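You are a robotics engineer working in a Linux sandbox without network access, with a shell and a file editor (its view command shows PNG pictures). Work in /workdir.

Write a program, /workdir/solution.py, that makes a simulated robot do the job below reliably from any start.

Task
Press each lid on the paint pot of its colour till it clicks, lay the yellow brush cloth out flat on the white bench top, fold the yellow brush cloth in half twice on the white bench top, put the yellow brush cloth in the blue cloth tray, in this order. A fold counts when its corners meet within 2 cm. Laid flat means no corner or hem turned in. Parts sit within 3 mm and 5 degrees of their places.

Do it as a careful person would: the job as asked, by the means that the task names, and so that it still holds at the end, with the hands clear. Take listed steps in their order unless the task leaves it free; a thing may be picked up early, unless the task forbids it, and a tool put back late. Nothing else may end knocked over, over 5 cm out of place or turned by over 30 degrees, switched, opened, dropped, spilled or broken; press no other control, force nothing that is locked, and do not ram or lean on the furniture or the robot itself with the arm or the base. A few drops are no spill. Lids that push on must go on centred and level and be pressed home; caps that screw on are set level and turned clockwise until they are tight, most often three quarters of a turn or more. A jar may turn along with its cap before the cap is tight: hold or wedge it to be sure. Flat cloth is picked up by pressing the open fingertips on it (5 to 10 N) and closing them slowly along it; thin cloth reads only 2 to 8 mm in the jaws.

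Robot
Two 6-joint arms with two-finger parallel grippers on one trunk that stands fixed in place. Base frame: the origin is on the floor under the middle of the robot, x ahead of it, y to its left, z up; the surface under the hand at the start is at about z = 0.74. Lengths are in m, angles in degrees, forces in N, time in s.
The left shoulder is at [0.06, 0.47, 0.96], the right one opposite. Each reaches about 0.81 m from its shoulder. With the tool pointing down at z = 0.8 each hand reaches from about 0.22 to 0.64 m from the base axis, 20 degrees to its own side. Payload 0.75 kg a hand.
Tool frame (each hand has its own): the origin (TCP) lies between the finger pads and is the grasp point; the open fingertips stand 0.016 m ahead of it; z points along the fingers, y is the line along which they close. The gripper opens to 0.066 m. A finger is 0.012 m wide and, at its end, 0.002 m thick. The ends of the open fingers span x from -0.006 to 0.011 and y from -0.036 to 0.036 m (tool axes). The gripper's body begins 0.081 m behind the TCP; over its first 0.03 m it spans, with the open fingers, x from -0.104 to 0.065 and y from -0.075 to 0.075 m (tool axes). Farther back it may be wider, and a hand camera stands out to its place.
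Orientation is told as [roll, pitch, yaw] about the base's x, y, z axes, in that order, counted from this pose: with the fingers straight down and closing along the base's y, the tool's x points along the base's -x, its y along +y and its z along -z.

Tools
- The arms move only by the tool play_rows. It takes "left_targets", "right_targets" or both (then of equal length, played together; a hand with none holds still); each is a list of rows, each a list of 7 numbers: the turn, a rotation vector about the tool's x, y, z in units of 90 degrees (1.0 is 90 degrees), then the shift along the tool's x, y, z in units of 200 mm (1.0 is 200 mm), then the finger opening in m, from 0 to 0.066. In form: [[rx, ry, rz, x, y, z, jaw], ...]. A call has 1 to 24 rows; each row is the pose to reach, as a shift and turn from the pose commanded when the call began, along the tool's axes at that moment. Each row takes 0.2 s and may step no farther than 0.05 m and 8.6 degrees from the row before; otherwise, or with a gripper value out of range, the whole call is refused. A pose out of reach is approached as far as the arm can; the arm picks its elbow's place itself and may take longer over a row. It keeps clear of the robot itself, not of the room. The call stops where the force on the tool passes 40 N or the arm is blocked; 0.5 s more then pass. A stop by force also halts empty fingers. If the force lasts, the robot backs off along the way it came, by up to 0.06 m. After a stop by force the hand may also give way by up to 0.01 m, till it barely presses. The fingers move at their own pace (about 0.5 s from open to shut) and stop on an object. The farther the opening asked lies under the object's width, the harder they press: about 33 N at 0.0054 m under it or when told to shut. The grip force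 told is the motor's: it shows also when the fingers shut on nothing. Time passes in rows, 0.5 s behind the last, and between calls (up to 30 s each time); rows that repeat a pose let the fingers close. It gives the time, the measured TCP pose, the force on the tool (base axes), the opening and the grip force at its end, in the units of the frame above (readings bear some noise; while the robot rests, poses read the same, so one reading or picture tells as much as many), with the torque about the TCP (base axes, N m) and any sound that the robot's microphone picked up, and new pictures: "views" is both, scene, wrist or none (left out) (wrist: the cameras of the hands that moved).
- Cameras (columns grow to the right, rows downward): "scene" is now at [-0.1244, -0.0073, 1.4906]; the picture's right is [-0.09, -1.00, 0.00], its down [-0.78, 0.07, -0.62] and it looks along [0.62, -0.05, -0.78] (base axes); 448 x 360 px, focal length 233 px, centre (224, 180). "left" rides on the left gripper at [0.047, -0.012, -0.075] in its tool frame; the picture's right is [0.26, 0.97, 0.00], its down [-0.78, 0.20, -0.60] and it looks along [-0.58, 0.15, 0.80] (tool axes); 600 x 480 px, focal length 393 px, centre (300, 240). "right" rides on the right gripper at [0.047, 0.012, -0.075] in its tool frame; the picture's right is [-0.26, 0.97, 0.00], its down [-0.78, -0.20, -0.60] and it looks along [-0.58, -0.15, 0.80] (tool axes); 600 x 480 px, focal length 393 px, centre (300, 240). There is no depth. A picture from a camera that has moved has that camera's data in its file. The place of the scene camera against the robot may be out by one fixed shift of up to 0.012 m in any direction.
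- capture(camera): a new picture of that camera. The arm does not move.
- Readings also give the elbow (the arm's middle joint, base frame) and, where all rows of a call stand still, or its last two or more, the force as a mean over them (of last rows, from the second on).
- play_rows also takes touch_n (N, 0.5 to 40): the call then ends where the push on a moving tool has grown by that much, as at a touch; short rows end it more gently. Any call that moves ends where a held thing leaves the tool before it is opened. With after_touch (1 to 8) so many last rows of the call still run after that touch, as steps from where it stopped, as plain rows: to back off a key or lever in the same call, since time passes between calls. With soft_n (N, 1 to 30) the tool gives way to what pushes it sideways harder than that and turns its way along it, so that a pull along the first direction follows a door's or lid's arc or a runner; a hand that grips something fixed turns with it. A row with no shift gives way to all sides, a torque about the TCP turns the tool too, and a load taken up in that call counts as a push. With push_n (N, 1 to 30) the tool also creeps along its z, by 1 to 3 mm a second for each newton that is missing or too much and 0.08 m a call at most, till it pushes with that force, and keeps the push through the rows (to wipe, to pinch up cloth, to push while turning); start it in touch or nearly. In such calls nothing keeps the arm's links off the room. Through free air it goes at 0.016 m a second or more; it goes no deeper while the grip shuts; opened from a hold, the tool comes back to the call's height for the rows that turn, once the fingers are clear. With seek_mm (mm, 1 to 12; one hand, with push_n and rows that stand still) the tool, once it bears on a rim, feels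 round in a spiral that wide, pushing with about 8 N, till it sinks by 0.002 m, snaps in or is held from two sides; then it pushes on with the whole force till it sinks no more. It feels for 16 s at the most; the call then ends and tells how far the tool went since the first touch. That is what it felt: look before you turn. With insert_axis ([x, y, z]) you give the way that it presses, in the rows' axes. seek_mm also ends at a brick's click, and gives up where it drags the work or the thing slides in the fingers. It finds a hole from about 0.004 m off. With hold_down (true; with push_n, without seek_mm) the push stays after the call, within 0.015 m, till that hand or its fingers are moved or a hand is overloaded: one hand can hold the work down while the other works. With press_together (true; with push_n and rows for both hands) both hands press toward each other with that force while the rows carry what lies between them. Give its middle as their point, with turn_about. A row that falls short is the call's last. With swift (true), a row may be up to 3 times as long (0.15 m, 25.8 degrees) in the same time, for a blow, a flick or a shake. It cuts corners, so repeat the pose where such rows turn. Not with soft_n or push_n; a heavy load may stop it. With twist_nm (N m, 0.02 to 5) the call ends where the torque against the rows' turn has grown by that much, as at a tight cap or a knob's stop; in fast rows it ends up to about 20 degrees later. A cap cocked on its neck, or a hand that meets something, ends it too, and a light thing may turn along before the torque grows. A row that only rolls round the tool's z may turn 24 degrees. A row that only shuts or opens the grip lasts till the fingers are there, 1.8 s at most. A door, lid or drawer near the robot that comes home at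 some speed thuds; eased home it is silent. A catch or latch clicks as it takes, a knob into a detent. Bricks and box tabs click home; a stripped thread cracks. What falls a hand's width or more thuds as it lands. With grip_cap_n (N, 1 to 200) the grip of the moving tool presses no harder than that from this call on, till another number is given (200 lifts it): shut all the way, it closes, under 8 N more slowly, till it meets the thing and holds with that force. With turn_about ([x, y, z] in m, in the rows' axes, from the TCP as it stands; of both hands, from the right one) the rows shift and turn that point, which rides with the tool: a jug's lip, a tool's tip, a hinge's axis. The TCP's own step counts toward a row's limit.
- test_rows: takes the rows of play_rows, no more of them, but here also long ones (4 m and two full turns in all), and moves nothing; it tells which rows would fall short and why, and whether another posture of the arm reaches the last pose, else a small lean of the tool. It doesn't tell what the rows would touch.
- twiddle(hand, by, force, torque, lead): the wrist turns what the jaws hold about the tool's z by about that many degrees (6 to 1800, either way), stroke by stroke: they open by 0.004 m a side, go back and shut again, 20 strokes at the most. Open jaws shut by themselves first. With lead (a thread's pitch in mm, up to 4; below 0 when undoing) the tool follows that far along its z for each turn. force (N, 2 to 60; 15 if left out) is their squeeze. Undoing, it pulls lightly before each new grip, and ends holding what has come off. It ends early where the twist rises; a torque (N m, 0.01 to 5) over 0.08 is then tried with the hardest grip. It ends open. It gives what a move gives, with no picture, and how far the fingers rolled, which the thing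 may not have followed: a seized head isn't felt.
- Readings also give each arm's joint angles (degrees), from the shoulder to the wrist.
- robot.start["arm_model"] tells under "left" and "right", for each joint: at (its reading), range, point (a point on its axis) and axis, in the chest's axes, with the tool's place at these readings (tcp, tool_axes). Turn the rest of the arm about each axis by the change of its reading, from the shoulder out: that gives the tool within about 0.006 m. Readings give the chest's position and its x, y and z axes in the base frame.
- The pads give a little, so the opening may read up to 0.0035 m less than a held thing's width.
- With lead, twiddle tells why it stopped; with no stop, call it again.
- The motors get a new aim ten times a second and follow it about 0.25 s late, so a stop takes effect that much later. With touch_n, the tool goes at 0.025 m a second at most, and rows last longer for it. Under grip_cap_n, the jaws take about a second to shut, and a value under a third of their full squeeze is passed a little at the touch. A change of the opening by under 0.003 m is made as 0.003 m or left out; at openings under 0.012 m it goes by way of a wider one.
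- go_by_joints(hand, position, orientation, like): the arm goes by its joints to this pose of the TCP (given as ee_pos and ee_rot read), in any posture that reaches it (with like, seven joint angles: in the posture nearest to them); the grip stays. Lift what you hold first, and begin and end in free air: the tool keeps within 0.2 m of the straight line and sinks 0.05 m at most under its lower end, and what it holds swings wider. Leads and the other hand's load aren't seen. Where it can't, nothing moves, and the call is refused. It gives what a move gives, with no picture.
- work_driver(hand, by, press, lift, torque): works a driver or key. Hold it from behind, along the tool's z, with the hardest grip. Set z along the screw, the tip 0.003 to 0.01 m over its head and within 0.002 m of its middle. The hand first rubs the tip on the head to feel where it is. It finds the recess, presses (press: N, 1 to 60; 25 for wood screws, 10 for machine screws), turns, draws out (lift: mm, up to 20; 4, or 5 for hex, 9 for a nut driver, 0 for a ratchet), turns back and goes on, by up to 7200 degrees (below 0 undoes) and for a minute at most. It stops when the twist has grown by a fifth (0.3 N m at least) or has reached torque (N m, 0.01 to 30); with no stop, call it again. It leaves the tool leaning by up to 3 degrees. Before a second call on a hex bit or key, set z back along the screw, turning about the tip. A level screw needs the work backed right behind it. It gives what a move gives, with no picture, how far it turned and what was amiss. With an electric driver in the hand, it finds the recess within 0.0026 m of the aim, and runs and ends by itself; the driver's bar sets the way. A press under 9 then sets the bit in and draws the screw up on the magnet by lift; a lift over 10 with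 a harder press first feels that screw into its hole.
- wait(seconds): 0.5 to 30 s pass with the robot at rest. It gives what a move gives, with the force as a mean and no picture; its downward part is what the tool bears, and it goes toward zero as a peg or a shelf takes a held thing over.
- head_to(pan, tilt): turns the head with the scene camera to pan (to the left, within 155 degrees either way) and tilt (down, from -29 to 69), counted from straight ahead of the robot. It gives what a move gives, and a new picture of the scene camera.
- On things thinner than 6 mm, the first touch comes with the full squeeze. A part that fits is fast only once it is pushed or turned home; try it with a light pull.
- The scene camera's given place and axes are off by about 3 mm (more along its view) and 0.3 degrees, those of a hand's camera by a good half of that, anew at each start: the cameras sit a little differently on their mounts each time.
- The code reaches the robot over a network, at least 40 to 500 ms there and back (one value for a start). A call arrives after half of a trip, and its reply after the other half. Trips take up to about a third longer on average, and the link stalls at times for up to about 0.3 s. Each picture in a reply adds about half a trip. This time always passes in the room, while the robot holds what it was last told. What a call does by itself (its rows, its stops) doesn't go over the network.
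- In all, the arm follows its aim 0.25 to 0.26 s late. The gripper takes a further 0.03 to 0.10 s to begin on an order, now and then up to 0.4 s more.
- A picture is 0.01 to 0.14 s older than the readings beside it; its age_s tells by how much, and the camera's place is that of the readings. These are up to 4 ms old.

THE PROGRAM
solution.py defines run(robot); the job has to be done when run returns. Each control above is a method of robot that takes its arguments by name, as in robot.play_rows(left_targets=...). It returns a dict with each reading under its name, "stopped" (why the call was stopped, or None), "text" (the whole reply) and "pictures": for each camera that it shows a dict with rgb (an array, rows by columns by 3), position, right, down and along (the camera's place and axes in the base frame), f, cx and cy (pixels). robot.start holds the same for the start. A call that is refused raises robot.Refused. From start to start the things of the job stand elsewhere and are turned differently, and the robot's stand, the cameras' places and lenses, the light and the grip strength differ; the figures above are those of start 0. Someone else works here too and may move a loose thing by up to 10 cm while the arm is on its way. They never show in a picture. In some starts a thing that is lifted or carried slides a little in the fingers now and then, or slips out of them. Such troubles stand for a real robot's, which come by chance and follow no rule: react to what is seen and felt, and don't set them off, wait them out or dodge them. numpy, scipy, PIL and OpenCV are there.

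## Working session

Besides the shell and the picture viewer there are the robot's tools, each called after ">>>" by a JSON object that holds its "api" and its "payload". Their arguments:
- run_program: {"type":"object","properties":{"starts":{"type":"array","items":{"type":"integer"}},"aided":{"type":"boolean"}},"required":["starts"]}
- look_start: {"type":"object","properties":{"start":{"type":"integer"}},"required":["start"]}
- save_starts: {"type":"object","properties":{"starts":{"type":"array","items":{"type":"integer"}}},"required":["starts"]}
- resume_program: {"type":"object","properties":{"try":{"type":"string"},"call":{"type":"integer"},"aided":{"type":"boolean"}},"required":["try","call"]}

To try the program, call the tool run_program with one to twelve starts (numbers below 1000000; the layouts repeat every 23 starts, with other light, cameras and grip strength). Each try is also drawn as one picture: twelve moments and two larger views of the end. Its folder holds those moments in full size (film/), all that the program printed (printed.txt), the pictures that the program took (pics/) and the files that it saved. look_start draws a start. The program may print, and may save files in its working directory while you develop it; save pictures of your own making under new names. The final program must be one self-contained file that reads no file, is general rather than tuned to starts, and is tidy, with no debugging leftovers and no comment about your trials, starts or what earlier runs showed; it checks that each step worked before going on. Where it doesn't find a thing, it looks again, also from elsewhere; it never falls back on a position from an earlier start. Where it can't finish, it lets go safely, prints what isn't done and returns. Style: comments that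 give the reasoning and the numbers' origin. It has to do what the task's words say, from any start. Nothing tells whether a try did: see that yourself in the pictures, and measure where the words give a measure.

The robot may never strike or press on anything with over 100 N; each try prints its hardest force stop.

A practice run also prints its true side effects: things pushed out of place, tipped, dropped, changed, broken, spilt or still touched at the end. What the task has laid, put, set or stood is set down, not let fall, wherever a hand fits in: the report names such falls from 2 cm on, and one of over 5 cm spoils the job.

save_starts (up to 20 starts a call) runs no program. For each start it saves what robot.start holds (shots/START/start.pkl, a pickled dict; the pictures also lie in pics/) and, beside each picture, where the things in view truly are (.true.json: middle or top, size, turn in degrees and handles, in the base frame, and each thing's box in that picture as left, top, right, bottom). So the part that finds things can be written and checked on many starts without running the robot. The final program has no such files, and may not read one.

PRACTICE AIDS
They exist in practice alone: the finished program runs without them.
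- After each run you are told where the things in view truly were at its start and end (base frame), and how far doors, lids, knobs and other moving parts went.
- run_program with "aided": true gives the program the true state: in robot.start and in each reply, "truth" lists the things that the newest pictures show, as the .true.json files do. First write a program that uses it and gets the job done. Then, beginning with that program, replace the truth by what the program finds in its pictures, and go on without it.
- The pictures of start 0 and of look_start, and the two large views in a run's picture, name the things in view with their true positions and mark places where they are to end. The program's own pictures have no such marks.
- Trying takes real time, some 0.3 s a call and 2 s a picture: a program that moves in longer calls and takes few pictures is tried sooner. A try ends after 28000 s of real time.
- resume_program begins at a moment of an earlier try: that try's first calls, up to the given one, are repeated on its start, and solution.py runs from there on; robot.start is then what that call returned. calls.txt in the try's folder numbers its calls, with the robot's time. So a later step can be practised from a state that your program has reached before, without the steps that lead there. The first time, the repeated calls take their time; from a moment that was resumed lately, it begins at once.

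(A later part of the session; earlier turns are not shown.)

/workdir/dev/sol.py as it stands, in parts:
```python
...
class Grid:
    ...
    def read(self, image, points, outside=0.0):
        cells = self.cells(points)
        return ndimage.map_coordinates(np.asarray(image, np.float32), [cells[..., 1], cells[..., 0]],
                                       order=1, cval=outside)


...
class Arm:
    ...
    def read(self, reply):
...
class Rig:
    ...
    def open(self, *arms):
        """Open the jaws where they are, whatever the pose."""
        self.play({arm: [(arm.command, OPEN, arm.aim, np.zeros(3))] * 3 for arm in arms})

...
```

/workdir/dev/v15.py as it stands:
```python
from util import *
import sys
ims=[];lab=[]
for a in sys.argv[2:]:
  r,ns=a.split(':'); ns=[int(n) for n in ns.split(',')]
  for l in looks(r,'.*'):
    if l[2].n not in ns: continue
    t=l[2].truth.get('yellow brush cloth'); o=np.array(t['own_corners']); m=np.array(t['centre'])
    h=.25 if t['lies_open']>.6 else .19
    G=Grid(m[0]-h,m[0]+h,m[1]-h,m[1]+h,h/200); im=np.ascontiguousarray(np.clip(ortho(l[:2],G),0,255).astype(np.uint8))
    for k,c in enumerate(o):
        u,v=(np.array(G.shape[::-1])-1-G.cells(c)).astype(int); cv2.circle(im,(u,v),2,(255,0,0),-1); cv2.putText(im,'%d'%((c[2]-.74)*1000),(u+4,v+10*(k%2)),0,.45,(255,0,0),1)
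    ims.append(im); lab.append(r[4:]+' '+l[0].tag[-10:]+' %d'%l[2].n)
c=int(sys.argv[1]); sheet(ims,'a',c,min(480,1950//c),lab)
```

```bash
cd /workdir && cat src/60_unfold.py src/55_hold.py
```

```text
# ---------------------------------------------------------------- from a heap to the corners of a short side

TAIL_LEVEL = 0.89                      # a level hand at this height clears the pots
HANG = np.array([0.45, -0.03, 1.37])   # both hands reach under this, and the cloth hangs free
DIAGONAL = 0.41                        # opposite corners hang 0.43 m or more apart, neighbours 0.39 at most
# Ways to offer the jaws to a hanging corner. They grip only over the last 2.5 cm of the fingers.
OFFERS = ((0, 0.016, 0.025), (40, 0.014, 0.033), (0, 0.006, 0.038), (-30, 0.014, 0.033))


def corner_grips(arm, tip, inward):
    """The poses that close along a corner's diagonal, the outer finger on its very tip."""
    point = tip + (OPEN / 2 + 0.004) * inward
    outward = arm.outward(point)
    yaw = outward + wrap(bearing(inward) + 90 - outward, 180)
    return grips(arm, point, yaw + np.array([0, 15, -15, 30, -30]))


def pick_up(rig, outline, room, tip_number):
    """Pinch the heap at one of its sharpest tips, which mostly are corners of the cloth. Layers that were
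    folded together hang together, though; without a `tip_number` the top one alone is pinched, lightly
    and well inside. Returns the arm that holds it."""
    inner = outline.points[np.argsort(-outline.depth)[:2000:200]]
    places = [(point - OPEN / 2 * way, way) for point in inner for way in (outline.ahead, outline.across)]
    force, raised = 4.0, LAYER * min(1 / outline.share - 1, 3)
    if tip_number is not None:
        places, force, raised = outline.tips()[tip_number:2] + places, 7.0, 0.0
    holds = ((arm, pose) for tip, inward in places for arm in (rig.arms if tip[1] > 0.03 else rig.arms[::-1])
             for pose in itertools.islice(corner_grips(arm, tip, inward), 1)
             if room.is_clear(pose[0] + np.outer(np.linspace(-0.035, 0.035, 5), pose[1][:, 1])))
    for arm, (position, axes) in itertools.islice(holds, 4):
        park(rig, rig.other(arm))
        pinch(rig, {arm: (position + raised * UP, axes)}, force)
        if holding(arm):
            return arm
    raise Setback("the cloth can't be pinched up")


def sight_tail(rig, arm):
    """The line from this hand's camera to the lowest cloth that shows, or None; and whether
    the cloth ends there, rather than behind a finger or at the picture's edge."""
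    picture = rig.look(arm)
    pixels = np.argwhere(largest(cloth_pixels(picture)[0]))[:, ::-1]
    if len(pixels) < 300:
        return None, False
    rays = unit(picture.rays(pixels))
    lowest = rays[:, 2] < rays[:, 2].min() + 0.004
    u, v = pixels[lowest].mean(0).round().astype(int)
    covered = grow(np.pad(picture.hidden(), 1, constant_values=1), 5)[v + 1, u + 1]
    return (picture.position, unit(rays[lowest].mean(0))), not covered


def tail_view(arm, tail, aside):
    """The pose from which the camera, under the fingers, is level with `tail`."""
    aside *= -arm.sign
    return tail - 0.19 * heading(arm.outward(tail) + aside), facing(arm, tail, 68, aside)


def meeting_point(lines, top):
    """Where the lines of sight meet; if they don't tell, straight under `top`."""
    across = [np.eye(3) - np.outer(ray, ray) for _, ray in lines] + [0.002 * np.diag([1, 1, 0])]
    through = [origin for origin, _ in lines] + [top]
    return np.linalg.solve(sum(across), sum(a @ p for a, p in zip(across, through)))


def hang(rig, arm, height):
    position = at_height(HANG, height)
    rig.go(arm, position, facing(arm, position), speed=0.2)
    still_held(arm)


def find_tail(rig, holder, aside):
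    """Bring the lowest point of the cloth that hangs from `holder` level with the other hand's
    camera, and sight it from two sides."""
    arm = rig.other(holder)
    for _ in range(5):
        line = sight_tail(rig, arm)[0]
        if line is None:   # a short tail hangs above the picture
            hang(rig, holder, max(holder.position[2] - 0.13, 1.02))
            continue
        tail = meeting_point([line], holder.position)
        hang(rig, holder, np.clip(holder.position[2] + TAIL_LEVEL - tail[2], 1.02, HANG[2]))
        lines = []
        for angle in (0, aside) if aside else (28, 0):
            rig.go(arm, *tail_view(arm, at_height(tail, TAIL_LEVEL), angle))
            line, whole = sight_tail(rig, arm)
            lines += [line] * whole
        if len(lines) == 2:
            return meeting_point(lines, holder.position)
    raise Setback("the hanging cloth isn't seen")


def take_tail(rig, holder, aside, within, overlap):
    """With the other hand, grip the lowest point of the cloth that hangs from `holder`: `within` behind
    the fingertips and `overlap` past them. Returns how far that point is from the holder's fingertips."""
    arm, tail = rig.other(holder), find_tail(rig, holder, aside)
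    length = norm(tail - holder.position)
    if tail[2] < TAIL_LEVEL - 0.04:
        raise Setback("the cloth hangs too low")
    # Fingers that come from the side push the cloth away, so it is lowered in between them.
    way = heading(arm.outward(tail) - arm.sign * aside)
    under = tail - 0.022 * UP + within * way
    rig.move({arm: [Way(under - 0.12 * way, facing(arm, tail, 80, -arm.sign * aside), OPEN), Way(under)]})
    rig.shift(holder, -(0.022 + overlap) * UP, speed=0.1)
    rig.go(arm, jaw=0.0)
    return length


def side_by_side(rig, holder, length, lane):
    """Bring up the hand that has just taken the tail, with slack in the cloth."""
    arm, half = rig.other(holder), np.clip(0.35 * length, 0.045, 0.105)
    places = {hand: np.array([HANG[0], lane + hand.sign * half, 1.03]) for hand in rig.arms}
    rig.move({arm: [Way(places[arm], facing(arm, places[arm], 80))],
              holder: [Way(places[holder] + half * UP, facing(holder, places[holder]))]}, 0.2)
    return places


def hand_over(rig, holder, length, lane):
    """Leave the cloth to the hand that has taken its tail."""
    arm = rig.other(holder)
    places = side_by_side(rig, holder, length, lane)
    if length > 0.27:
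        # Cloth that falls on the pots snags there, so it is let go of high up, if it is
        # long enough for the other hand to turn its fingers down first.
        rig.swing(arm, places[arm] + 0.12 * UP, facing(arm, places[arm], 20))
        rig.move({hand: [Way(places[hand] + 0.3 * UP, facing(hand, places[hand]))] for hand in rig.arms}, 0.2)
    still_held(arm)
    rig.go(holder, jaw=OPEN)
    rig.go(holder, [0.36, 0.3 * holder.sign, 1.2], tool_axes(), speed=0.2)
    if length <= 0.27:
        rig.swing(arm, places[arm] + 0.15 * UP, facing(arm, places[arm], 20))
    hang(rig, arm, HANG[2])
    park(rig, holder)


def hold_diagonal(rig, holder, lane):
    """From a hold anywhere on the cloth to two opposite corners: the lowest point of a hanging
    cloth is a corner, and the lowest under a corner is the opposite one. Returns their distance."""
    rig.rise(holder, 1.0)
    hang(rig, holder, HANG[2])
    # The first hold may be on an edge, from which the cloth hangs almost as long as from a corner.
    for enough in (DIAGONAL + 0.03, DIAGONAL, DIAGONAL, DIAGONAL):
        arm = rig.other(holder)
        view = tail_view(arm, at_height(HANG, TAIL_LEVEL + 0.025), 0)
        rig.swing(arm, *view)   # the wrist has to bend the other way, which it can only by its joints
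        rig.wait()
        for aside, within, overlap in OFFERS:
            length = take_tail(rig, holder, aside, within, overlap)
            if holding(arm, 0.0006):
                break
            rig.move({arm: [Way(jaw=OPEN), Way(*tail_view(arm, arm.aimed[0] + 0.04 * UP, aside)), Way(*view)]})
            rig.shift(holder, 0.05 * UP)
        else:
            raise Setback("the hanging corner escapes the fingers")
        if length > enough:
            places = side_by_side(rig, holder, length, lane)
            rig.swing(arm, places[arm] + 0.12 * UP, facing(arm, places[arm], 20))
            still_held(*rig.arms)
            return length
        hand_over(rig, holder, length, lane)
        holder = arm
    raise Setback("no two opposite corners were found")


def shake(rig, middle, apart, give):
    slack, taut = (middle, abreast(rig, apart - give, 25)), (middle, abreast(rig, apart, 25))
    lead(rig, taut)
    lead(rig, slack, taut, slack, taut, speed=0.7, swift=True)
    still_held(*rig.arms)


def lay_flaps(rig, length, lane):
    """The other two corners hang from the stretched diagonal as flaps. Trail them onto the bench.
    Returns the tip of the left one, which shares a short side with the left hand, and the way into it."""
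    taut = abreast(rig, length)
    for _ in range(3):
        shake(rig, [0.4, lane, 1.06], length + 0.005, 0.2)
        lead(rig, ([0.28, lane, 1.01], taut), ([0.52, lane, 0.84], taut))
        still_held(*rig.arms)
        points = spots(largest(cloth_plan([rig.look()])[0]))
        # By the cloth's proportions it lies 0.085 m left of the middle and trails by 0.1 m or more.
        flap = points[(abs(points[:, 1] - lane - 0.085) < 0.055) & (points[:, 0] < 0.5)]
        if len(flap) > 500:
            return tip_of(flap, -AHEAD)
    raise Setback("the cloth's free corners don't hang down")


def hold_short_side(rig, length, lane):
    """From the diagonal to the two ends of a short side."""
    tip, inward = lay_flaps(rig, length, lane)
    arm = rig.right
    # The corner that is let go of goes away from the flap, so as not to fall on it.
    rig.shift(arm, 0.06 * AHEAD + 0.06 * LEFT - 0.02 * UP)
    lift_off(rig, arm, jaw=OPEN)
    rig.go(rig.left, axes=side_on(rig.left, 35))
    for _ in range(3):
        position, axes = first(corner_grips(arm, tip, inward))
        rig.travel(arm, position - 0.15 * axes[:, 2] + 0.05 * axes[:, 0], axes, OVER_ALL, OPEN)
        points = spots(cloth_plan([rig.look(arm)])[0])
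        points = points[norm(points - tip) < 0.08]
        if len(points) < 100:
            raise Setback("a corner isn't where it was")
        tip, inward = tip_of(points, -inward)
        pinch(rig, {arm: first(corner_grips(arm, tip, inward))})
        if holding(arm, 0.0006):
            break
    still_held(*rig.arms)


# ---------------------------------------------------------------- handling cloth

OVER_ALL = 0.83   # fingertips at this height clear the pots and the heaped cloth


def facing(arm, point, lean=0.0, aside=0.0):
    """Tool axes with fingers and camera turned outward, toward `point`."""
    way = arm.outward(point) + aside
    return tool_axes(way, lean, way)


def side_on(arm, inward):
    """Closing along x, so that the jaws lie in the plane of a cloth that hangs between the hands,
    with the fingers leaning toward the other hand."""
    return tool_axes(-90 * arm.sign, inward, -90 * arm.sign)


def on_bench(point, axes):
    """Fingertip position at which the lowest edge of the leaning fingertips touches `point`."""
    edge = np.interp(-axes[2, 0], [-0.1, 0.1], [-0.006, 0.011])
    return at_height(point, BENCH_Z + 0.001) - edge * axes[:, 0]


def grips(arm, point, yaws, leans=(0, 5, 10, -10, 15, -15, 20, -20, 25, 30, 35, 40, 45)):
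    """The poses for pinching at `point`, the most upright first. The hand leans only about
    its closing line, so that both fingertips touch."""
    for lean, yaw in itertools.product(leans, yaws):
        axes = tool_axes(yaw, lean, yaw)
        if arm.can(on_bench(point, axes), axes):
            yield on_bench(point, axes), axes


def first(poses):
    for pose in poses:
        return pose
    raise Setback("the cloth is out of reach")


def grip_along(arm, point, closing, **options):
    """The pose that closes along this direction at `point`, with the camera looking outward."""
    outward = arm.outward(point)
    yaw = outward + wrap(bearing(closing) + 90 - outward, 180)
    return first(pose for off in (0, 6, -6, 12, -12, 20, -20) for pose in grips(arm, point, [yaw + off], **options))


def holding(arm, least=0.00015):
    """Shut on nothing the jaws read 0, on a mere edge some tenths of a mm, on a layer 1 to 2 mm."""
    return arm.jaw == 0 and arm.width > least


def still_held(*arms):
    if not all(map(holding, arms)):
        raise Setback("the cloth isn't in the fingers")


def hover(rig, holds, jaw):
    """Bring the fingertips just over the poses {arm: (position, axes)}."""
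    rig.move({arm: [Way(at_height(arm.aimed[0], max(arm.aimed[0][2], OVER_ALL))),
                    Way(at_height(position, OVER_ALL), axes, jaw), Way(position + 0.02 * UP)]
              for arm, (position, axes) in holds.items()})
    rig.settle(*holds, within=0.0015)


def pinch(rig, holds, force=7.0, opening=OPEN, toward=None):
    """Press the open fingertips on the cloth and shut them slowly, pressing 2 N harder as the cloth
    gathers. It is too stiff to buckle over less than about 5 cm, so the jaws open wide. With `toward`
    ({arm: direction}) the hands follow their jaws, so that the finger on that side stands still."""
    hover(rig, holds, opening)
    rig.move({arm: [Way(position), Way(push=-force * UP)] for arm, (position, _) in holds.items()}, speed=0.04)
    slide = {arm: opening / 2 * unit(at_height(axes[:, 1], 0)) * np.sign(axes[:, 1] @ toward[arm]) if toward else 0
             for arm, (_, axes) in holds.items()}
    count = int(round(opening / 0.006))
    # The arm follows its aim one row later than the jaws do.
    rig.move({arm: [Way(position + min(1, (k + 1) / count) * slide[arm], jaw=opening * (1 - k / count),
                        push=-(force + 2 * k / count) * UP) for k in range(count + 1)]
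              for arm, (position, _) in holds.items()})
    rig.move({arm: [Way(push=0 * UP), Way(position + slide[arm] + 0.015 * UP)]
              for arm, (position, _) in holds.items()}, speed=0.05)


def stroke(arm, room, choices):
    """Poses along the first of these strokes (from, to) that a hand can make. It leans only where
    it must, for a leaning hand's camera comes as low as the pots."""
    for start, end in choices:
        paths = [[next(grips(arm, point, [yaw]), None) for point in np.linspace(start, end, 4)]
                 for yaw in arm.outward((start + end) / 2) + np.array([0, 30, -30, 60, -60])]
        paths = [path for path in paths if all(path)]
        if paths and (room is None or room.is_clear(np.linspace(start, end, 12), 0.03)):
            return min(paths, key=lambda path: max(axes[2, 2] for _, axes in path))
    raise Setback("the cloth is out of reach")


def drag(rig, strokes, force=5.0, jaw=0.004):
    """Slide the cloth, with all its layers, under fingertips, which grip it better than the bench does."""
    hover(rig, {arm: path[0] for arm, path in strokes.items()}, jaw)
    rig.move({arm: [Way(path[0][0]), Way(push=-force * UP), *(Way(*pose) for pose in path[1:]),
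                    Way(push=0 * UP), Way(path[-1][0] + 0.02 * UP)] for arm, path in strokes.items()}, speed=0.06)


def abreast(rig, apart, inward=15.0):
    """A stance: for each hand its place from the middle between them, and its axes."""
    return {arm: (arm.sign * apart / 2 * LEFT, side_on(arm, inward)) for arm in rig.arms}


def turned(stance, rotation):
    return {arm: (rotation @ offset, rotation @ axes) for arm, (offset, axes) in stance.items()}


def lead(rig, *stations, **options):
    """Lead the hands through stations of (middle, stance)."""
    rig.move({arm: [Way(np.array(middle) + stance[arm][0], stance[arm][1]) for middle, stance in stations]
              for arm in stations[0][1]}, **options)


def lay(rig, stance, start, end, length, level=BENCH_Z):
    """Lower a cloth that hangs by `length`, so that it lands at `start` and trails behind the hands.
    Their path bulges (a superellipse of power 1.4), which draws the part that has landed taut."""
    start, end = at_height(start, level), at_height(end, level)
    path = [(start + (end - start) * max(1 - share ** 1.4, 0) ** (1 / 1.4) + share * length * UP, stance)
            for share in (1 + 0.03 / length, 1, 0.95, 0.85, 0.7, 0.5, 0.3, 0.16)]
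    lead(rig, path[0])
    rig.wait(1)
    still_held(*stance)
    lead(rig, *path[1:], speed=0.12)


def lift_off(rig, *arms, jaw=0.03):
    """Open, and draw the fingers back along their own length."""
    rig.move({arm: [Way(jaw=jaw), Way(arm.aimed[0] - 0.05 * arm.aimed[1][:, 2])] for arm in arms}, speed=0.1)
    rig.move({arm: [Way(at_height(arm.aimed[0], max(arm.aimed[0][2], 0.88)), jaw=OPEN)] for arm in arms})


def put_down(rig, lane):
    """Lay whatever the hands hold in the lane, and take them away."""
    holders = [arm for arm in rig.arms if holding(arm)]
    with suppress(Setback):
        if len(holders) == 2:
            stance = abreast(rig, 0.2, 20)
            lead(rig, ([0.4, lane, 1.05], stance), ([0.48, lane, 0.8], stance))
        elif holders:
            arm = holders[0]
            park(rig, rig.other(arm))
            # Its tail lands first and stays clear of the heap, to be picked up by again.
            rig.rise(arm, 1.0)
            rig.swing(arm, [0.33, lane, 1.23], facing(arm, [0.33, lane]))
            rig.go(arm, [0.52, lane + 0.02 * arm.sign, 0.79], facing(arm, [0.52, lane], 10))
    with suppress(Setback):
        rig.open(*rig.arms)
    for arm in rig.arms * 2:   # one may be in the other's way at first
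        with suppress(Setback):
            park(rig, arm)


def look_at_cloth(rig, lane):
    """Each hand's fingers hide a part that the other sees; the scene camera fills in the rest."""
    rig.move({arm: [Way(at_height(arm.aimed[0], max(arm.aimed[0][2], 0.9)), jaw=OPEN)] for arm in rig.arms})
    for arm in sorted(rig.arms, key=lambda arm: -arm.sign * (arm.aimed[0][1] - lane)):
        rig.swing(arm, [0.38, lane + arm.sign * 0.3, 1.04], side_on(arm, -10))
    rig.wait()
    pictures = [rig.look(arm) for arm in rig.arms]
    return Outline(joint_plan(pictures, rig.look()), pictures)
```

```bash
cd /workdir && RE="OUT spread:(lay|draw)|OUT straighten|PICK|SETBACK|VARIANT" N=140 dev/sm 031 1 5 9 11 15 2>&1 | cut -c1-150 | sed -e 's/<_run_code.*//' 
```

```text
== 1
58 127s PICK 0 share 0.18 w 2.1
131 285s spread:lay_out share 0.42 [145 297] yaw 49 gaps 19 33 0 1 open 0.46 d [347 225 245 267 483 87] top 0.773
131 285s SETBACK the cloth doesn't lie flat spread
157 334s PICK 0 share 0.41 w 3.5
232 504s spread:lay_out share 0.81 [276 371] yaw -2 gaps 36 0 18 30 open 0.8 d [304 249 321 170 370 378] top 0.774
243 527s straighten:draw_back share 0.80 [269 372] yaw -2 gaps 6 23 27 0 open 0.77 d [264 265 375 188 377 393] top 0.765
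271 592s spread:lay_out share 0.70 [236 366] yaw 1 gaps 1 5 9 22 open 0.71 d [372 230 359 239 462 405] top 0.773
271 592s SETBACK the cloth doesn't lie flat spread
293 633s PICK None share 0.70 w 2.1
367 792s spread:lay_out share 0.69 [324 263] yaw -8 gaps 13 1 25 7 open 0.74 d [237 233 380 272 394 369] top 0.764
367 792s SETBACK the cloth doesn't lie flat spread
390 834s PICK 1 share 0.69 w 3.0
478 1024s spread:lay_out share 0.86 [291 369] yaw -1 gaps 24 3 15 9 open 0.84 d [350 207 285 268 372 413] top 0.777
489 1048s straighten:draw_back share 0.79 [281 349] yaw 4 gaps 16 18 39 2 open 0.79 d [277 232 327 285 401 391] top 0.774
517 1117s spread:lay_out share 0.63 [247 327] yaw -2 gaps 8 5 12 21 open 0.64 d [313 219 298 278 423 360] top 0.782
517 1117s SETBACK the cloth doesn't lie flat spread
539 1161s PICK 0 share 0.64 w 3.0
549 1184s SETBACK the cloth hangs too low take_tail<take_tail<hold_diagonal<spread
576 1236s PICK 0 share 0.20 w 11.3
== 5
33 73s PICK 0 share 0.21 w 5.6
107 238s spread:lay_out share 0.68 [255 348] yaw 1 gaps 55 2 1 11 open 0.69 d [331 247 323 153 372 388] top 0.784
107 238s SETBACK the cloth doesn't lie flat spread
132 284s PICK 0 share 0.68 w 2.6
240 518s spread:lay_out share 0.63 [379 201] yaw 2 gaps 5 8 18 4 open 0.65 d [343 278 390 106 362 431] top 0.766
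240 518s SETBACK the cloth doesn't lie flat spread
264 561s PICK None share 0.63 w 2.2
351 756s SETBACK no two opposite corners were found hold_diagonal<spread
376 811s PICK 1 share 0.21 w 2.2
448 972s spread:lay_out share 0.40 [328 142] yaw -26 gaps 25 1 10 0 open 0.45 d [269 254 342 206 448 93] top 0.786
448 972s SETBACK the cloth doesn't lie flat spread
470 1016s PICK 0 share 0.40 w 3.3
544 1182s spread:lay_out share 0.77 [390 240] yaw 1 gaps 23 1 8 13 open 0.8 d [400 167 374 285 430 456] top 0.784
544 1182s SETBACK the hands would touch each other keep_apart<move<hover<drag<hang_over_edge
566 1224s PICK 0 share 0.77 w 1.9
== 9
35 58s PICK 0 share 0.17 w 8.0
102 196s SETBACK the hands would touch each other keep_apart<move<hover<pinch<pinch
130 249s PICK 0 share 0.16 w 5.8
209 399s spread:lay_out share 0.64 [367 214] yaw 6 gaps 23 0 7 1 open 0.67 d [408 98 315 260 358 408] top 0.772
209 399s SETBACK the cloth doesn't lie flat spread
231 434s PICK None share 0.63 w 2.0
258 488s SETBACK a pose is out of reach move<go<_go2<find_tail<take_tail
284 540s PICK 1 share 0.24 w 2.5
421 811s spread:lay_out share 0.62 [356 212] yaw 5 gaps 23 3 14 19 open 0.64 d [382 249 222 227 435 288] top 0.777
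421 811s SETBACK the cloth doesn't lie flat spread
444 853s PICK 0 share 0.63 w 2.2
544 1048s spread:lay_out share 0.88 [369 292] yaw -7 gaps 2 1 1 4 open 0.9 d [300 268 390 285 496 373] top 0.761
561 1084s straighten:draw_back share 0.99 [411 296] yaw 0 gaps 31 7 1 6 open 0.99 d [375 255 411 295 509 446] top 0.75
578 1127s straighten:draw_back share 1.00 [415 293] yaw 0 gaps 5 6 3 1 FLAT open 1 d [414 292 413 288 509 501] top 0.75
578 1127s VARIANT 22 K 0.065 lower
== 11
75 114s PICK 0 share 0.22 w 1.0
129 234s spread:lay_out share 0.75 [378 247] yaw -4 gaps 34 0 5 7 open 0.78 d [383 268 326 181 434 396] top 0.776
129 234s SETBACK the hands would touch each other keep_apart<move<hover<drag<hang_over_edge
153 280s PICK 0 share 0.75 w 4.8
238 462s spread:lay_out share 0.64 [389 200] yaw 2 gaps 31 1 7 8 open 0.66 d [347 114 402 255 460 315] top 0.77
238 462s SETBACK the cloth doesn't lie flat spread
260 507s PICK None share 0.63 w 2.0
363 716s spread:lay_out share 0.68 [378 218] yaw 2 gaps 43 1 6 3 open 0.69 d [393 259 305 150 428 357] top 0.77
363 716s SETBACK the cloth doesn't lie flat spread
385 759s PICK 1 share 0.67 w 2.7
458 923s spread:lay_out share 0.95 [396 292] yaw -5 gaps 23 1 0 7 open 0.98 d [408 276 405 295 507 485] top 0.75
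472 958s straighten:draw_back share 0.99 [413 296] yaw 1 gaps 10 5 1 8 FLAT open 1 d [415 285 410 294 510 498] top 0.748
472 958s VARIANT 11 K 0.045 low
545 1084s SETBACK the corners of a fold don't meet check_fold<passes
623 1211s PICK None share 0.26 w 3.4
== 15
35 68s PICK 0 share 0.23 w 2.1
129 255s spread:lay_out share 0.72 [364 233] yaw -5 gaps 5 0 3 1 open 0.72 d [355 250 367 149 450 363] top 0.769
129 255s SETBACK the cloth doesn't lie flat spread
151 294s PICK 0 share 0.72 w 10.7
205 406s spread:lay_out share 0.41 [148 311] yaw 50 gaps 14 48 1 0 open 0.45 d [357 212 261 226 443 133] top 0.774
205 406s SETBACK the cloth doesn't lie flat spread
230 446s PICK None share 0.40 w 3.4
279 546s SETBACK the cloth's free corners don't hang down lay_flaps<hold_short_side<spread
304 589s PICK 1 share 0.18 w 8.3
376 731s spread:lay_out share 0.74 [347 264] yaw 5 gaps 19 1 17 26 open 0.74 d [219 219 396 275 414 337] top 0.765
392 765s straighten:draw_back share 0.92 [400 289] yaw 7 gaps 7 0 16 44 open 0.93 d [334 229 399 285 505 371] top 0.753
420 823s spread:lay_out share 0.89 [373 291] yaw -1 gaps 14 1 1 8 open 0.91 d [372 287 382 265 477 456] top 0.769
435 857s straighten:draw_back share 1.00 [417 294] yaw 1 gaps 6 9 1 8 FLAT open 1 d [410 286 414 291 510 496] top 0.752
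435 857s VARIANT 14 K 0.065 high
466 903s SETBACK the corners of a fold don't meet check_fold<passes
505 969s SETBACK the corners of a fold don't meet check_fold<passes
587 1102s PICK None share 0.26 w 3.1
```

```bash
cd /workdir/dev && python3 v15.py 5 031_start1:131,232,271,367,478 031_start5:107,240,448,544 031_start9:209,421,544 031_start11:129,238,363,458 031_start15:129,205,376,420 && echo ok
```

```text
ok
```

View /workdir/dev/a.png

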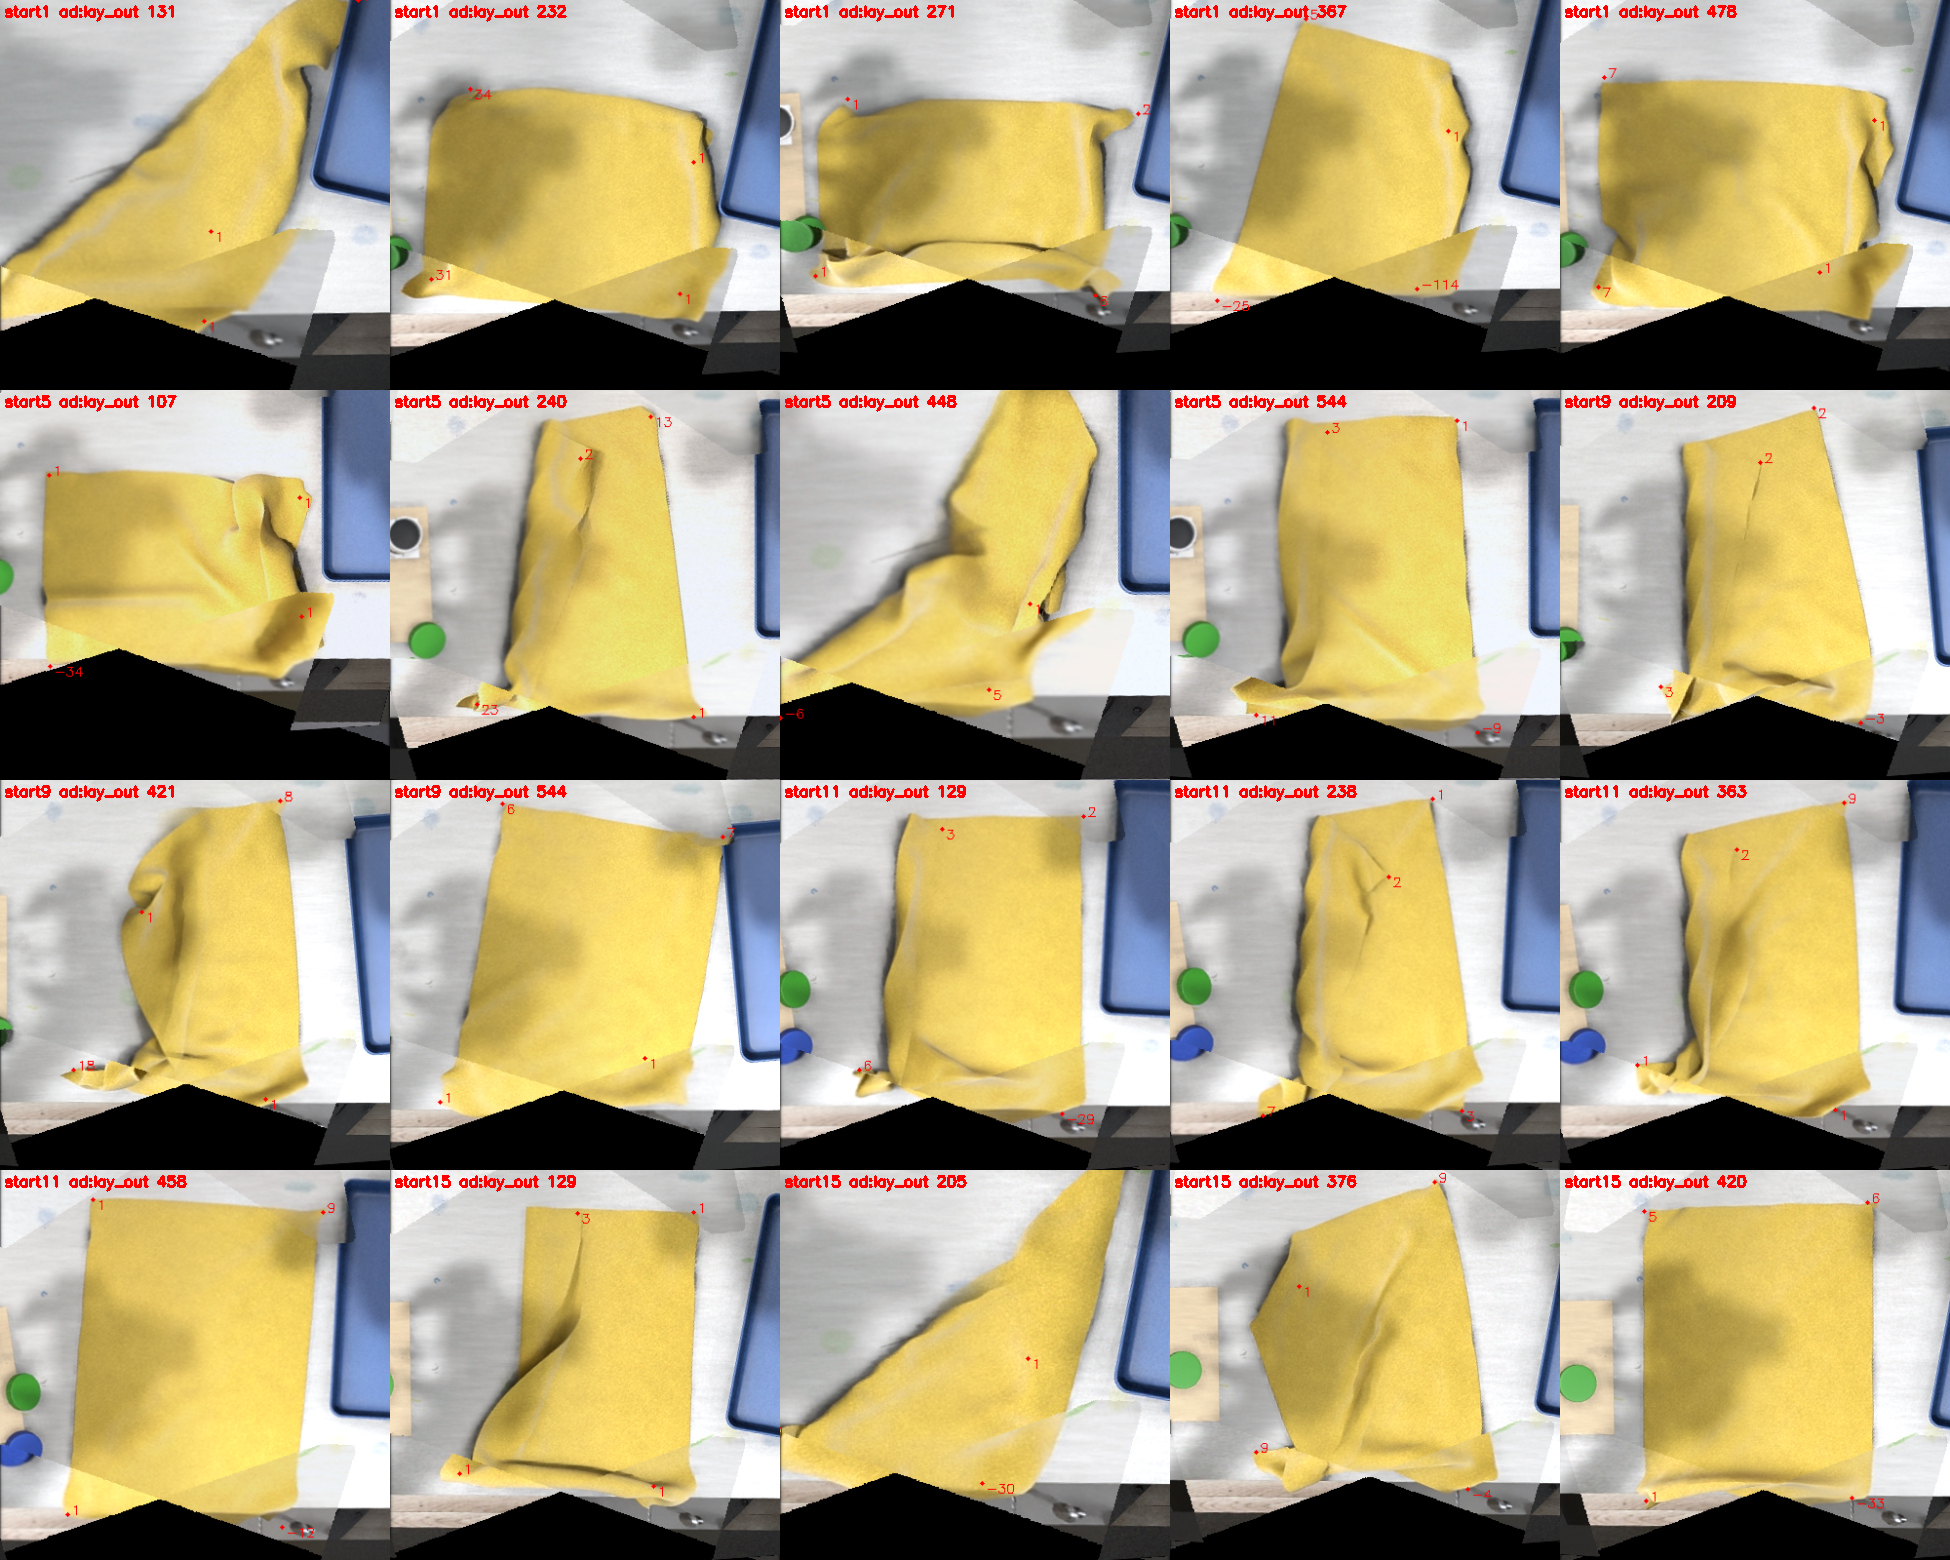

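```bash
cd /workdir && cat dev/sm; cat > dev/t20.py <<'E'
import re,sys,glob,collections
rows=[]
for run in sys.argv[1:]:
  for d in sorted(glob.glob('../runs/%s_start*'%run)):
    try: L=open(d+'/log.txt').read().splitlines()
    except FileNotFoundError: continue
    tails=[]
    for l in L:
        if ' PICK ' in l or 'SETBACK' in l and 'corners of a fold' not in l:
            if tails and 'SETBACK' in l: rows.append((d[8:],l.split()[0],tails,None,l.split('SETBACK')[1][:40]))
            tails=[]
        m=re.search(r'TAIL (\w+) (-?\d+) ([\d.]+) w ([\d.-]+) ([\d.-]+)',l)
        if m and float(m[5])>.6: tails.append((m[1][0],float(m[3]),float(m[5])))
        m=re.search(r'lay_out share ([\d.]+) \[ *(\d+)\.? +(\d+)\.?\] yaw (-?\d+).*open ([\d.]+) d \[(.*)\]',l)
        if m and tails: rows.append((d[8:],l.split()[0],tails,float(m[5]),'%s x %s yaw %s d %s'%(m[2],m[3],m[4],m[6]))); tails=[]
for side in 'lr':
    print('last taker',side)
    for r in sorted((r for r in rows if r[2][-1][0]==side),key=lambda r:-(r[3] or 0)): print('  ',r[0],r[1],' '.join('%s%.2f'%t[:2] for t in r[2]),r[3],r[4])
E
cd dev && python3 t20.py 029 030 031
```

```text
#!/bin/bash
# sm RUN starts... : short summaries
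r=$1; shift; for s in "$@"; do echo "== $s"; grep -E "${RE:-OUT|etback|HUNG|Error}" /workdir/runs/${r}_start$s/log.txt | sed -E 's/\. / /g; s/\.\]/]/g; s/  +/ /g; s/^\[([0-9]+) ([0-9]+)\/[0-9]+\]/\1 \2s/; s/OUT //' | cut -c1-${N:-130}; done
last taker l
   030_start16 [186 r0.36 l0.44 0.98 415 x 310 yaw -9 d 385. 253. 406. 294. 503. 456.
   031_start11 [458 r0.36 l0.42 0.98 396 x 292 yaw -5 d 408. 276. 405. 295. 507. 485.
   029_start5 [426 l0.21 r0.25 l0.44 0.97 402 x 304 yaw 0 d 404. 281. 386. 276. 493. 473.
   030_start22 [90 l0.44 0.97 414 x 318 yaw -3 d 395. 255. 386. 294. 502. 451.
   029_start16 [76 l0.44 0.96 402 x 312 yaw -4 d 376. 272. 394. 296. 502. 453.
   029_start11 [458 r0.36 l0.42 0.95 408 x 311 yaw -5 d 380. 245. 383. 277. 502. 419.
   029_start22 [82 l0.45 0.95 403 x 305 yaw -5 d 359. 248. 400. 293. 507. 418.
   030_start1 [157 l0.35 r0.39 l0.43 0.95 406 x 340 yaw 0 d 396. 273. 368. 294. 476. 475.
   031_start6 [512 l0.22 r0.38 l0.46 0.95 391 x 291 yaw -0 d 403. 251. 404. 295. 490. 484.
   029_start12 [497 l0.42 r0.40 l0.42 0.94 412 x 324 yaw 4 d 376. 276. 403. 293. 494. 470.
   029_start2 [79 l0.45 0.94 413 x 316 yaw -2 d 375. 246. 373. 297. 489. 432.
   030_start2 [369 l0.44 0.94 404 x 315 yaw -6 d 387. 289. 380. 265. 484. 461.
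   031_start12 [144 l0.45 0.94 381 x 292 yaw -4 d 382. 259. 387. 293. 485. 459.
   031_start22 [77 l0.44 0.94 388 x 289 yaw -2 d 410. 287. 358. 294. 481. 480.
   030_start5 [118 l0.40 r0.41 l0.41 0.93 382 x 300 yaw -2 d 377. 241. 370. 295. 468. 449.
   029_start15 [170 l0.43 r0.40 l0.42 0.92 390 x 299 yaw -5 d 372. 238. 392. 294. 494. 433.
   029_start22 [309 l0.24 r0.31 l0.41 0.92 396 x 315 yaw -4 d 344. 281. 397. 258. 454. 460.
   030_start11 [130 l0.44 0.92 380 x 300 yaw -1 d 359. 239. 383. 291. 484. 422.
   031_start14 [559 l0.27 r0.37 l0.42 0.92 379 x 293 yaw 5 d 353. 265. 348. 285. 457. 433.
   030_start12 [145 l0.45 0.91 390 x 312 yaw -6 d 397. 262. 365. 295. 487. 456.
   031_start22 [677 l0.34 r0.40 l0.45 0.91 378 x 293 yaw -5 d 344. 215. 397. 293. 477. 412.
   031_start0 [491 l0.15 r0.38 l0.45 0.9 370 x 290 yaw 2 d 339. 271. 407. 297. 478. 457.
   031_start9 [544 r0.44 l0.45 0.9 369 x 292 yaw -7 d 300. 268. 390. 285. 496. 373.
   031_start16 [76 l0.44 0.89 376 x 291 yaw -3 d 365. 238. 332. 264. 476. 377.
   029_start0 [150 r0.39 l0.40 r0.40 l0.42 0.88 392 x 297 yaw -3 d 374. 275. 374. 297. 496. 441.
   031_start0 [107 r0.39 l0.43 0.87 365 x 290 yaw -2 d 382. 237. 339. 292. 448. 443.
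   030_start9 [155 l0.41 r0.40 l0.44 0.85 399 x 286 yaw 1 d 379. 288. 392. 198. 430. 474.
   030_start0 [109 r0.37 l0.42 0.84 366 x 301 yaw -1 d 372. 234. 301. 291. 430. 419.
   031_start1 [478 r0.42 l0.43 0.84 291 x 369 yaw -1 d 350. 207. 285. 268. 372. 413.
   030_start0 [418 l0.16 r0.29 l0.44 0.83 397 x 299 yaw 1 d 398. 207. 389. 290. 447. 478.
   031_start14 [391 l0.17 r0.24 l0.45 0.8 366 x 263 yaw -10 d 274. 210. 405. 229. 424. 370.
   031_start11 [129 l0.45 0.78 378 x 247 yaw -4 d 383. 268. 326. 181. 434. 396.
   029_start12 [142 l0.45 0.74 386 x 319 yaw 2 d 393. 271. 230. 258. 432. 362.
   030_start9 [315 r0.39 l0.41 r0.41 l0.44 0.74 400 x 306 yaw 1 d 374. 121. 381. 261. 482. 328.
   029_start11 [339 l0.18 r0.36 l0.41 0.73 406 x 315 yaw 9 d 382. 261. 229. 211. 420. 315.
   031_start15 [129 l0.43 r0.37 l0.44 0.72 364 x 233 yaw -5 d 355. 250. 367. 149. 450. 363.
   030_start16 [90 l0.44 0.69 392 x 298 yaw 4 d 371. 250. 298. 129. 409. 332.
   031_start11 [363 l0.24 r0.37 l0.42 0.69 378 x 218 yaw 2 d 393. 259. 305. 150. 428. 357.
   030_start14 [116 l0.42 r0.41 l0.42 0.68 414 x 299 yaw -8 d 401. 275. 331. 127. 450. 343.
   031_start9 [421 r0.42 l0.40 r0.38 l0.42 0.64 356 x 212 yaw 5 d 382. 249. 222. 227. 435. 288.
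   031_start1 [131 r0.42 l0.43 0.46 145 x 297 yaw 49 d 347. 225. 245. 267. 483.  87.
   030_start2 [143 r0.43 l0.44 0.4 441 x 206 yaw -42 d 360. 228. 256. 237. 434. 125.
   031_start22 [558 r0.43 l0.44 0.36 120 x 314 yaw 19 d 185. 249. 285.  91. 352. 103.
   029_start14 [52 l0.33 None  the hanging cloth isn't seen meeting_po
   029_start5 [55 l0.39 None  the hanging cloth isn't seen meeting_po
   030_start0 [294 l0.24 None  the cloth hangs too low take_tail<take_
   030_start15 [88 l0.45 None  the cloth isn't in the fingers still_he
   030_start2 [47 l0.43 None  the cloth isn't in the fingers still_he
   031_start16 [665 l0.09 None  a pose is out of reach move<go<_go2<fin
   031_start9 [102 l0.41 r0.39 l0.41 None  the hands would touch each other keep_a
   031_start9 [258 l0.23 None  a pose is out of reach move<go<_go2<fin
last taker r
   031_start6 [148 l0.35 r0.42 0.99 401 x 292 yaw 3 d 398. 288. 410. 296. 499. 497.
   029_start5 [201 l0.42 r0.32 l0.37 r0.44 0.98 410 x 307 yaw -3 d 407. 279. 404. 295. 504. 490.
   031_start14 [107 l0.43 r0.43 0.98 397 x 293 yaw -2 d 405. 288. 384. 295. 498. 482.
   029_start14 [155 l0.40 r0.43 0.97 418 x 302 yaw 0 d 413. 296. 398. 252. 504. 473.
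   030_start12 [291 l0.33 r0.43 0.96 416 x 302 yaw -2 d 401. 294. 393. 254. 502. 461.
   030_start22 [444 l0.33 r0.45 0.96 410 x 323 yaw -2 d 373. 291. 407. 297. 494. 482.
   031_start16 [466 l0.40 r0.45 0.96 394 x 294 yaw -2 d 405. 297. 386. 291. 489. 496.
   029_start0 [401 l0.39 r0.44 0.95 396 x 316 yaw 0 d 371. 282. 399. 296. 482. 479.
   030_start6 [295 l0.31 r0.44 0.95 398 x 317 yaw -0 d 402. 294. 377. 273. 492. 471.
   029_start16 [395 l0.14 r0.42 0.94 411 x 320 yaw 1 d 366. 282. 393. 278. 498. 443.
   030_start5 [276 l0.32 r0.42 0.94 391 x 302 yaw 2 d 401. 283. 386. 280. 486. 482.
   029_start14 [384 l0.12 r0.35 l0.37 r0.42 0.93 406 x 304 yaw 0 d 365. 296. 385. 258. 478. 453.
   029_start9 [98 l0.40 r0.42 0.93 398 x 321 yaw 1 d 348. 276. 396. 296. 474. 462.
   030_start11 [380 l0.21 r0.47 0.93 423 x 309 yaw -10 d 353. 238. 407. 285. 502. 411.
   029_start12 [315 l0.19 r0.43 0.92 428 x 318 yaw -7 d 415. 271. 348. 227. 483. 420.
   030_start1 [313 l0.33 r0.42 0.92 410 x 324 yaw 1 d 355. 289. 399. 271. 477. 461.
   030_start22 [297 l0.33 r0.41 l0.37 r0.43 0.92 398 x 321 yaw -3 d 354. 296. 385. 251. 476. 441.
   031_start12 [647 l0.42 r0.45 0.92 373 x 291 yaw -2 d 391. 293. 376. 278. 494. 460.
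   031_start16 [228 l0.41 r0.42 0.92 387 x 292 yaw 5 d 398. 293. 344. 290. 497. 442.
   030_start16 [377 l0.23 r0.43 0.9 381 x 324 yaw -0 d 314. 295. 347. 282. 420. 455.
   030_start6 [148 l0.36 r0.43 0.89 396 x 303 yaw -1 d 321. 270. 395. 297. 474. 435.
   029_start1 [382 l0.43 r0.43 0.87 381 x 309 yaw -7 d 381. 238. 311. 290. 436. 430.
   031_start2 [185 l0.32 r0.41 0.87 378 x 278 yaw -0 d 396. 288. 305. 265. 481. 402.
   031_start2 [403 l0.33 r0.44 0.82 366 x 274 yaw 0 d 294. 277. 383. 260. 463. 394.
   030_start14 [225 l0.44 r0.41 0.81 409 x 291 yaw 1 d 403. 255. 301. 231. 476. 362.
   031_start1 [232 l0.28 r0.46 0.8 276 x 371 yaw -2 d 304. 249. 321. 170. 370. 378.
   031_start5 [544 l0.33 r0.41 0.8 390 x 240 yaw 1 d 400. 167. 374. 285. 430. 456.
   029_start2 [301 l0.20 r0.43 0.79 412 x 324 yaw 0 d 373. 251. 389. 135. 485. 349.
   029_start6 [441 l0.14 r0.13 l0.32 r0.43 0.79 287 x 409 yaw -3 d 389. 270. 274. 194. 349. 446.
   029_start0 [596 r0.46 0.78 281 x 372 yaw -2 d 236. 250. 318. 242. 296. 426.
   029_start6 [149 l0.35 r0.42 0.78 406 x 309 yaw -1 d 391. 286. 410. 128. 394. 484.
   029_start1 [122 l0.41 r0.43 0.77 377 x 294 yaw 1 d 373. 247. 253. 249. 427. 360.
   030_start2 [239 l0.24 r0.43 0.76 286 x 386 yaw -2 d 267. 184. 346. 241. 448. 236.
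   031_start22 [340 l0.36 r0.42 0.76 382 x 229 yaw -0 d 402. 262. 340. 130. 445. 371.
   031_start22 [441 l0.25 r0.47 0.76 362 x 246 yaw -3 d 393. 249. 361. 165. 484. 358.
   031_start1 [367 l0.25 r0.42 0.74 324 x 263 yaw -8 d 237. 233. 380. 272. 394. 369.
   031_start15 [376 l0.24 r0.43 0.74 347 x 264 yaw 5 d 219. 219. 396. 275. 414. 337.
   030_start6 [438 l0.30 r0.47 0.69 403 x 281 yaw -7 d 338. 272. 409. 104. 361. 435.
   031_start12 [551 l0.26 r0.41 l0.41 r0.42 0.69 371 x 222 yaw -2 d 365. 236. 368. 134. 463. 340.
   031_start5 [107 l0.30 r0.44 0.69 255 x 348 yaw 1 d 331. 247. 323. 153. 372. 388.
   031_start9 [209 l0.26 r0.45 0.67 367 x 214 yaw 6 d 408.  98. 315. 260. 358. 408.
   031_start11 [238 l0.40 r0.43 0.66 389 x 200 yaw 2 d 347. 114. 402. 255. 460. 315.
   031_start5 [240 r0.41 l0.40 r0.43 0.65 379 x 201 yaw 2 d 343. 278. 390. 106. 362. 431.
   030_start15 [297 l0.23 r0.42 0.52 393 x 266 yaw -6 d 313. 114. 389. 240. 427. 302.
   030_start14 [410 l0.18 r0.45 0.45 454 x 222 yaw -42 d 340. 279. 355. 196. 442. 160.
   031_start15 [205 r0.45 0.45 148 x 311 yaw 50 d 357. 212. 261. 226. 443. 133.
   031_start5 [448 l0.38 r0.42 0.45 328 x 142 yaw -26 d 269. 254. 342. 206. 448.  93.
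   031_start2 [654 l0.17 r0.44 0.43 165 x 290 yaw 36 d 238. 284. 317. 221. 117. 401.
   029_start12 [220 r0.47 0.26 321 x 247 yaw -38 d 241. 225. 232. 178. 311.  64.
   029_start1 [281 l0.26 r0.34 l0.31 r0.37 None  no two opposite corners were found hold
   029_start11 [221 l0.44 r0.40 l0.40 r0.41 None  no two opposite corners were found hold
   029_start15 [379 l0.16 r0.18 None  the cloth hangs too low take_tail<take_
   029_start15 [489 l0.19 r0.28 l0.29 r0.27 None  no two opposite corners were found hold
   029_start16 [294 l0.28 r0.27 l0.25 r0.29 None  no two opposite corners were found hold
   029_start2 [434 l0.30 r0.34 l0.36 r0.36 None  no two opposite corners were found hold
   029_start22 [470 l0.22 r0.27 l0.21 r0.28 None  no two opposite corners were found hold
   029_start9 [360 l0.18 r0.27 l0.28 r0.28 None  no two opposite corners were found hold
   029_start9 [468 l0.16 r0.27 l0.21 r0.29 None  no two opposite corners were found hold
   030_start15 [198 l0.41 r0.35 l0.36 r0.35 None  no two opposite corners were found hold
   031_start0 [371 l0.23 r0.27 l0.30 r0.20 None  no two opposite corners were found hold
   031_start12 [411 l0.33 r0.41 l0.39 r0.38 None  no two opposite corners were found hold
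   031_start15 [279 l0.28 r0.43 None  the cloth's free corners don't hang dow
   031_start2 [74 l0.35 r0.50 None  the cloth's free corners don't hang dow
   031_start5 [351 l0.26 r0.35 l0.34 r0.37 None  no two opposite corners were found hold
   031_start6 [393 l0.14 r0.19 l0.17 r0.24 None  no two opposite corners were found hold
```

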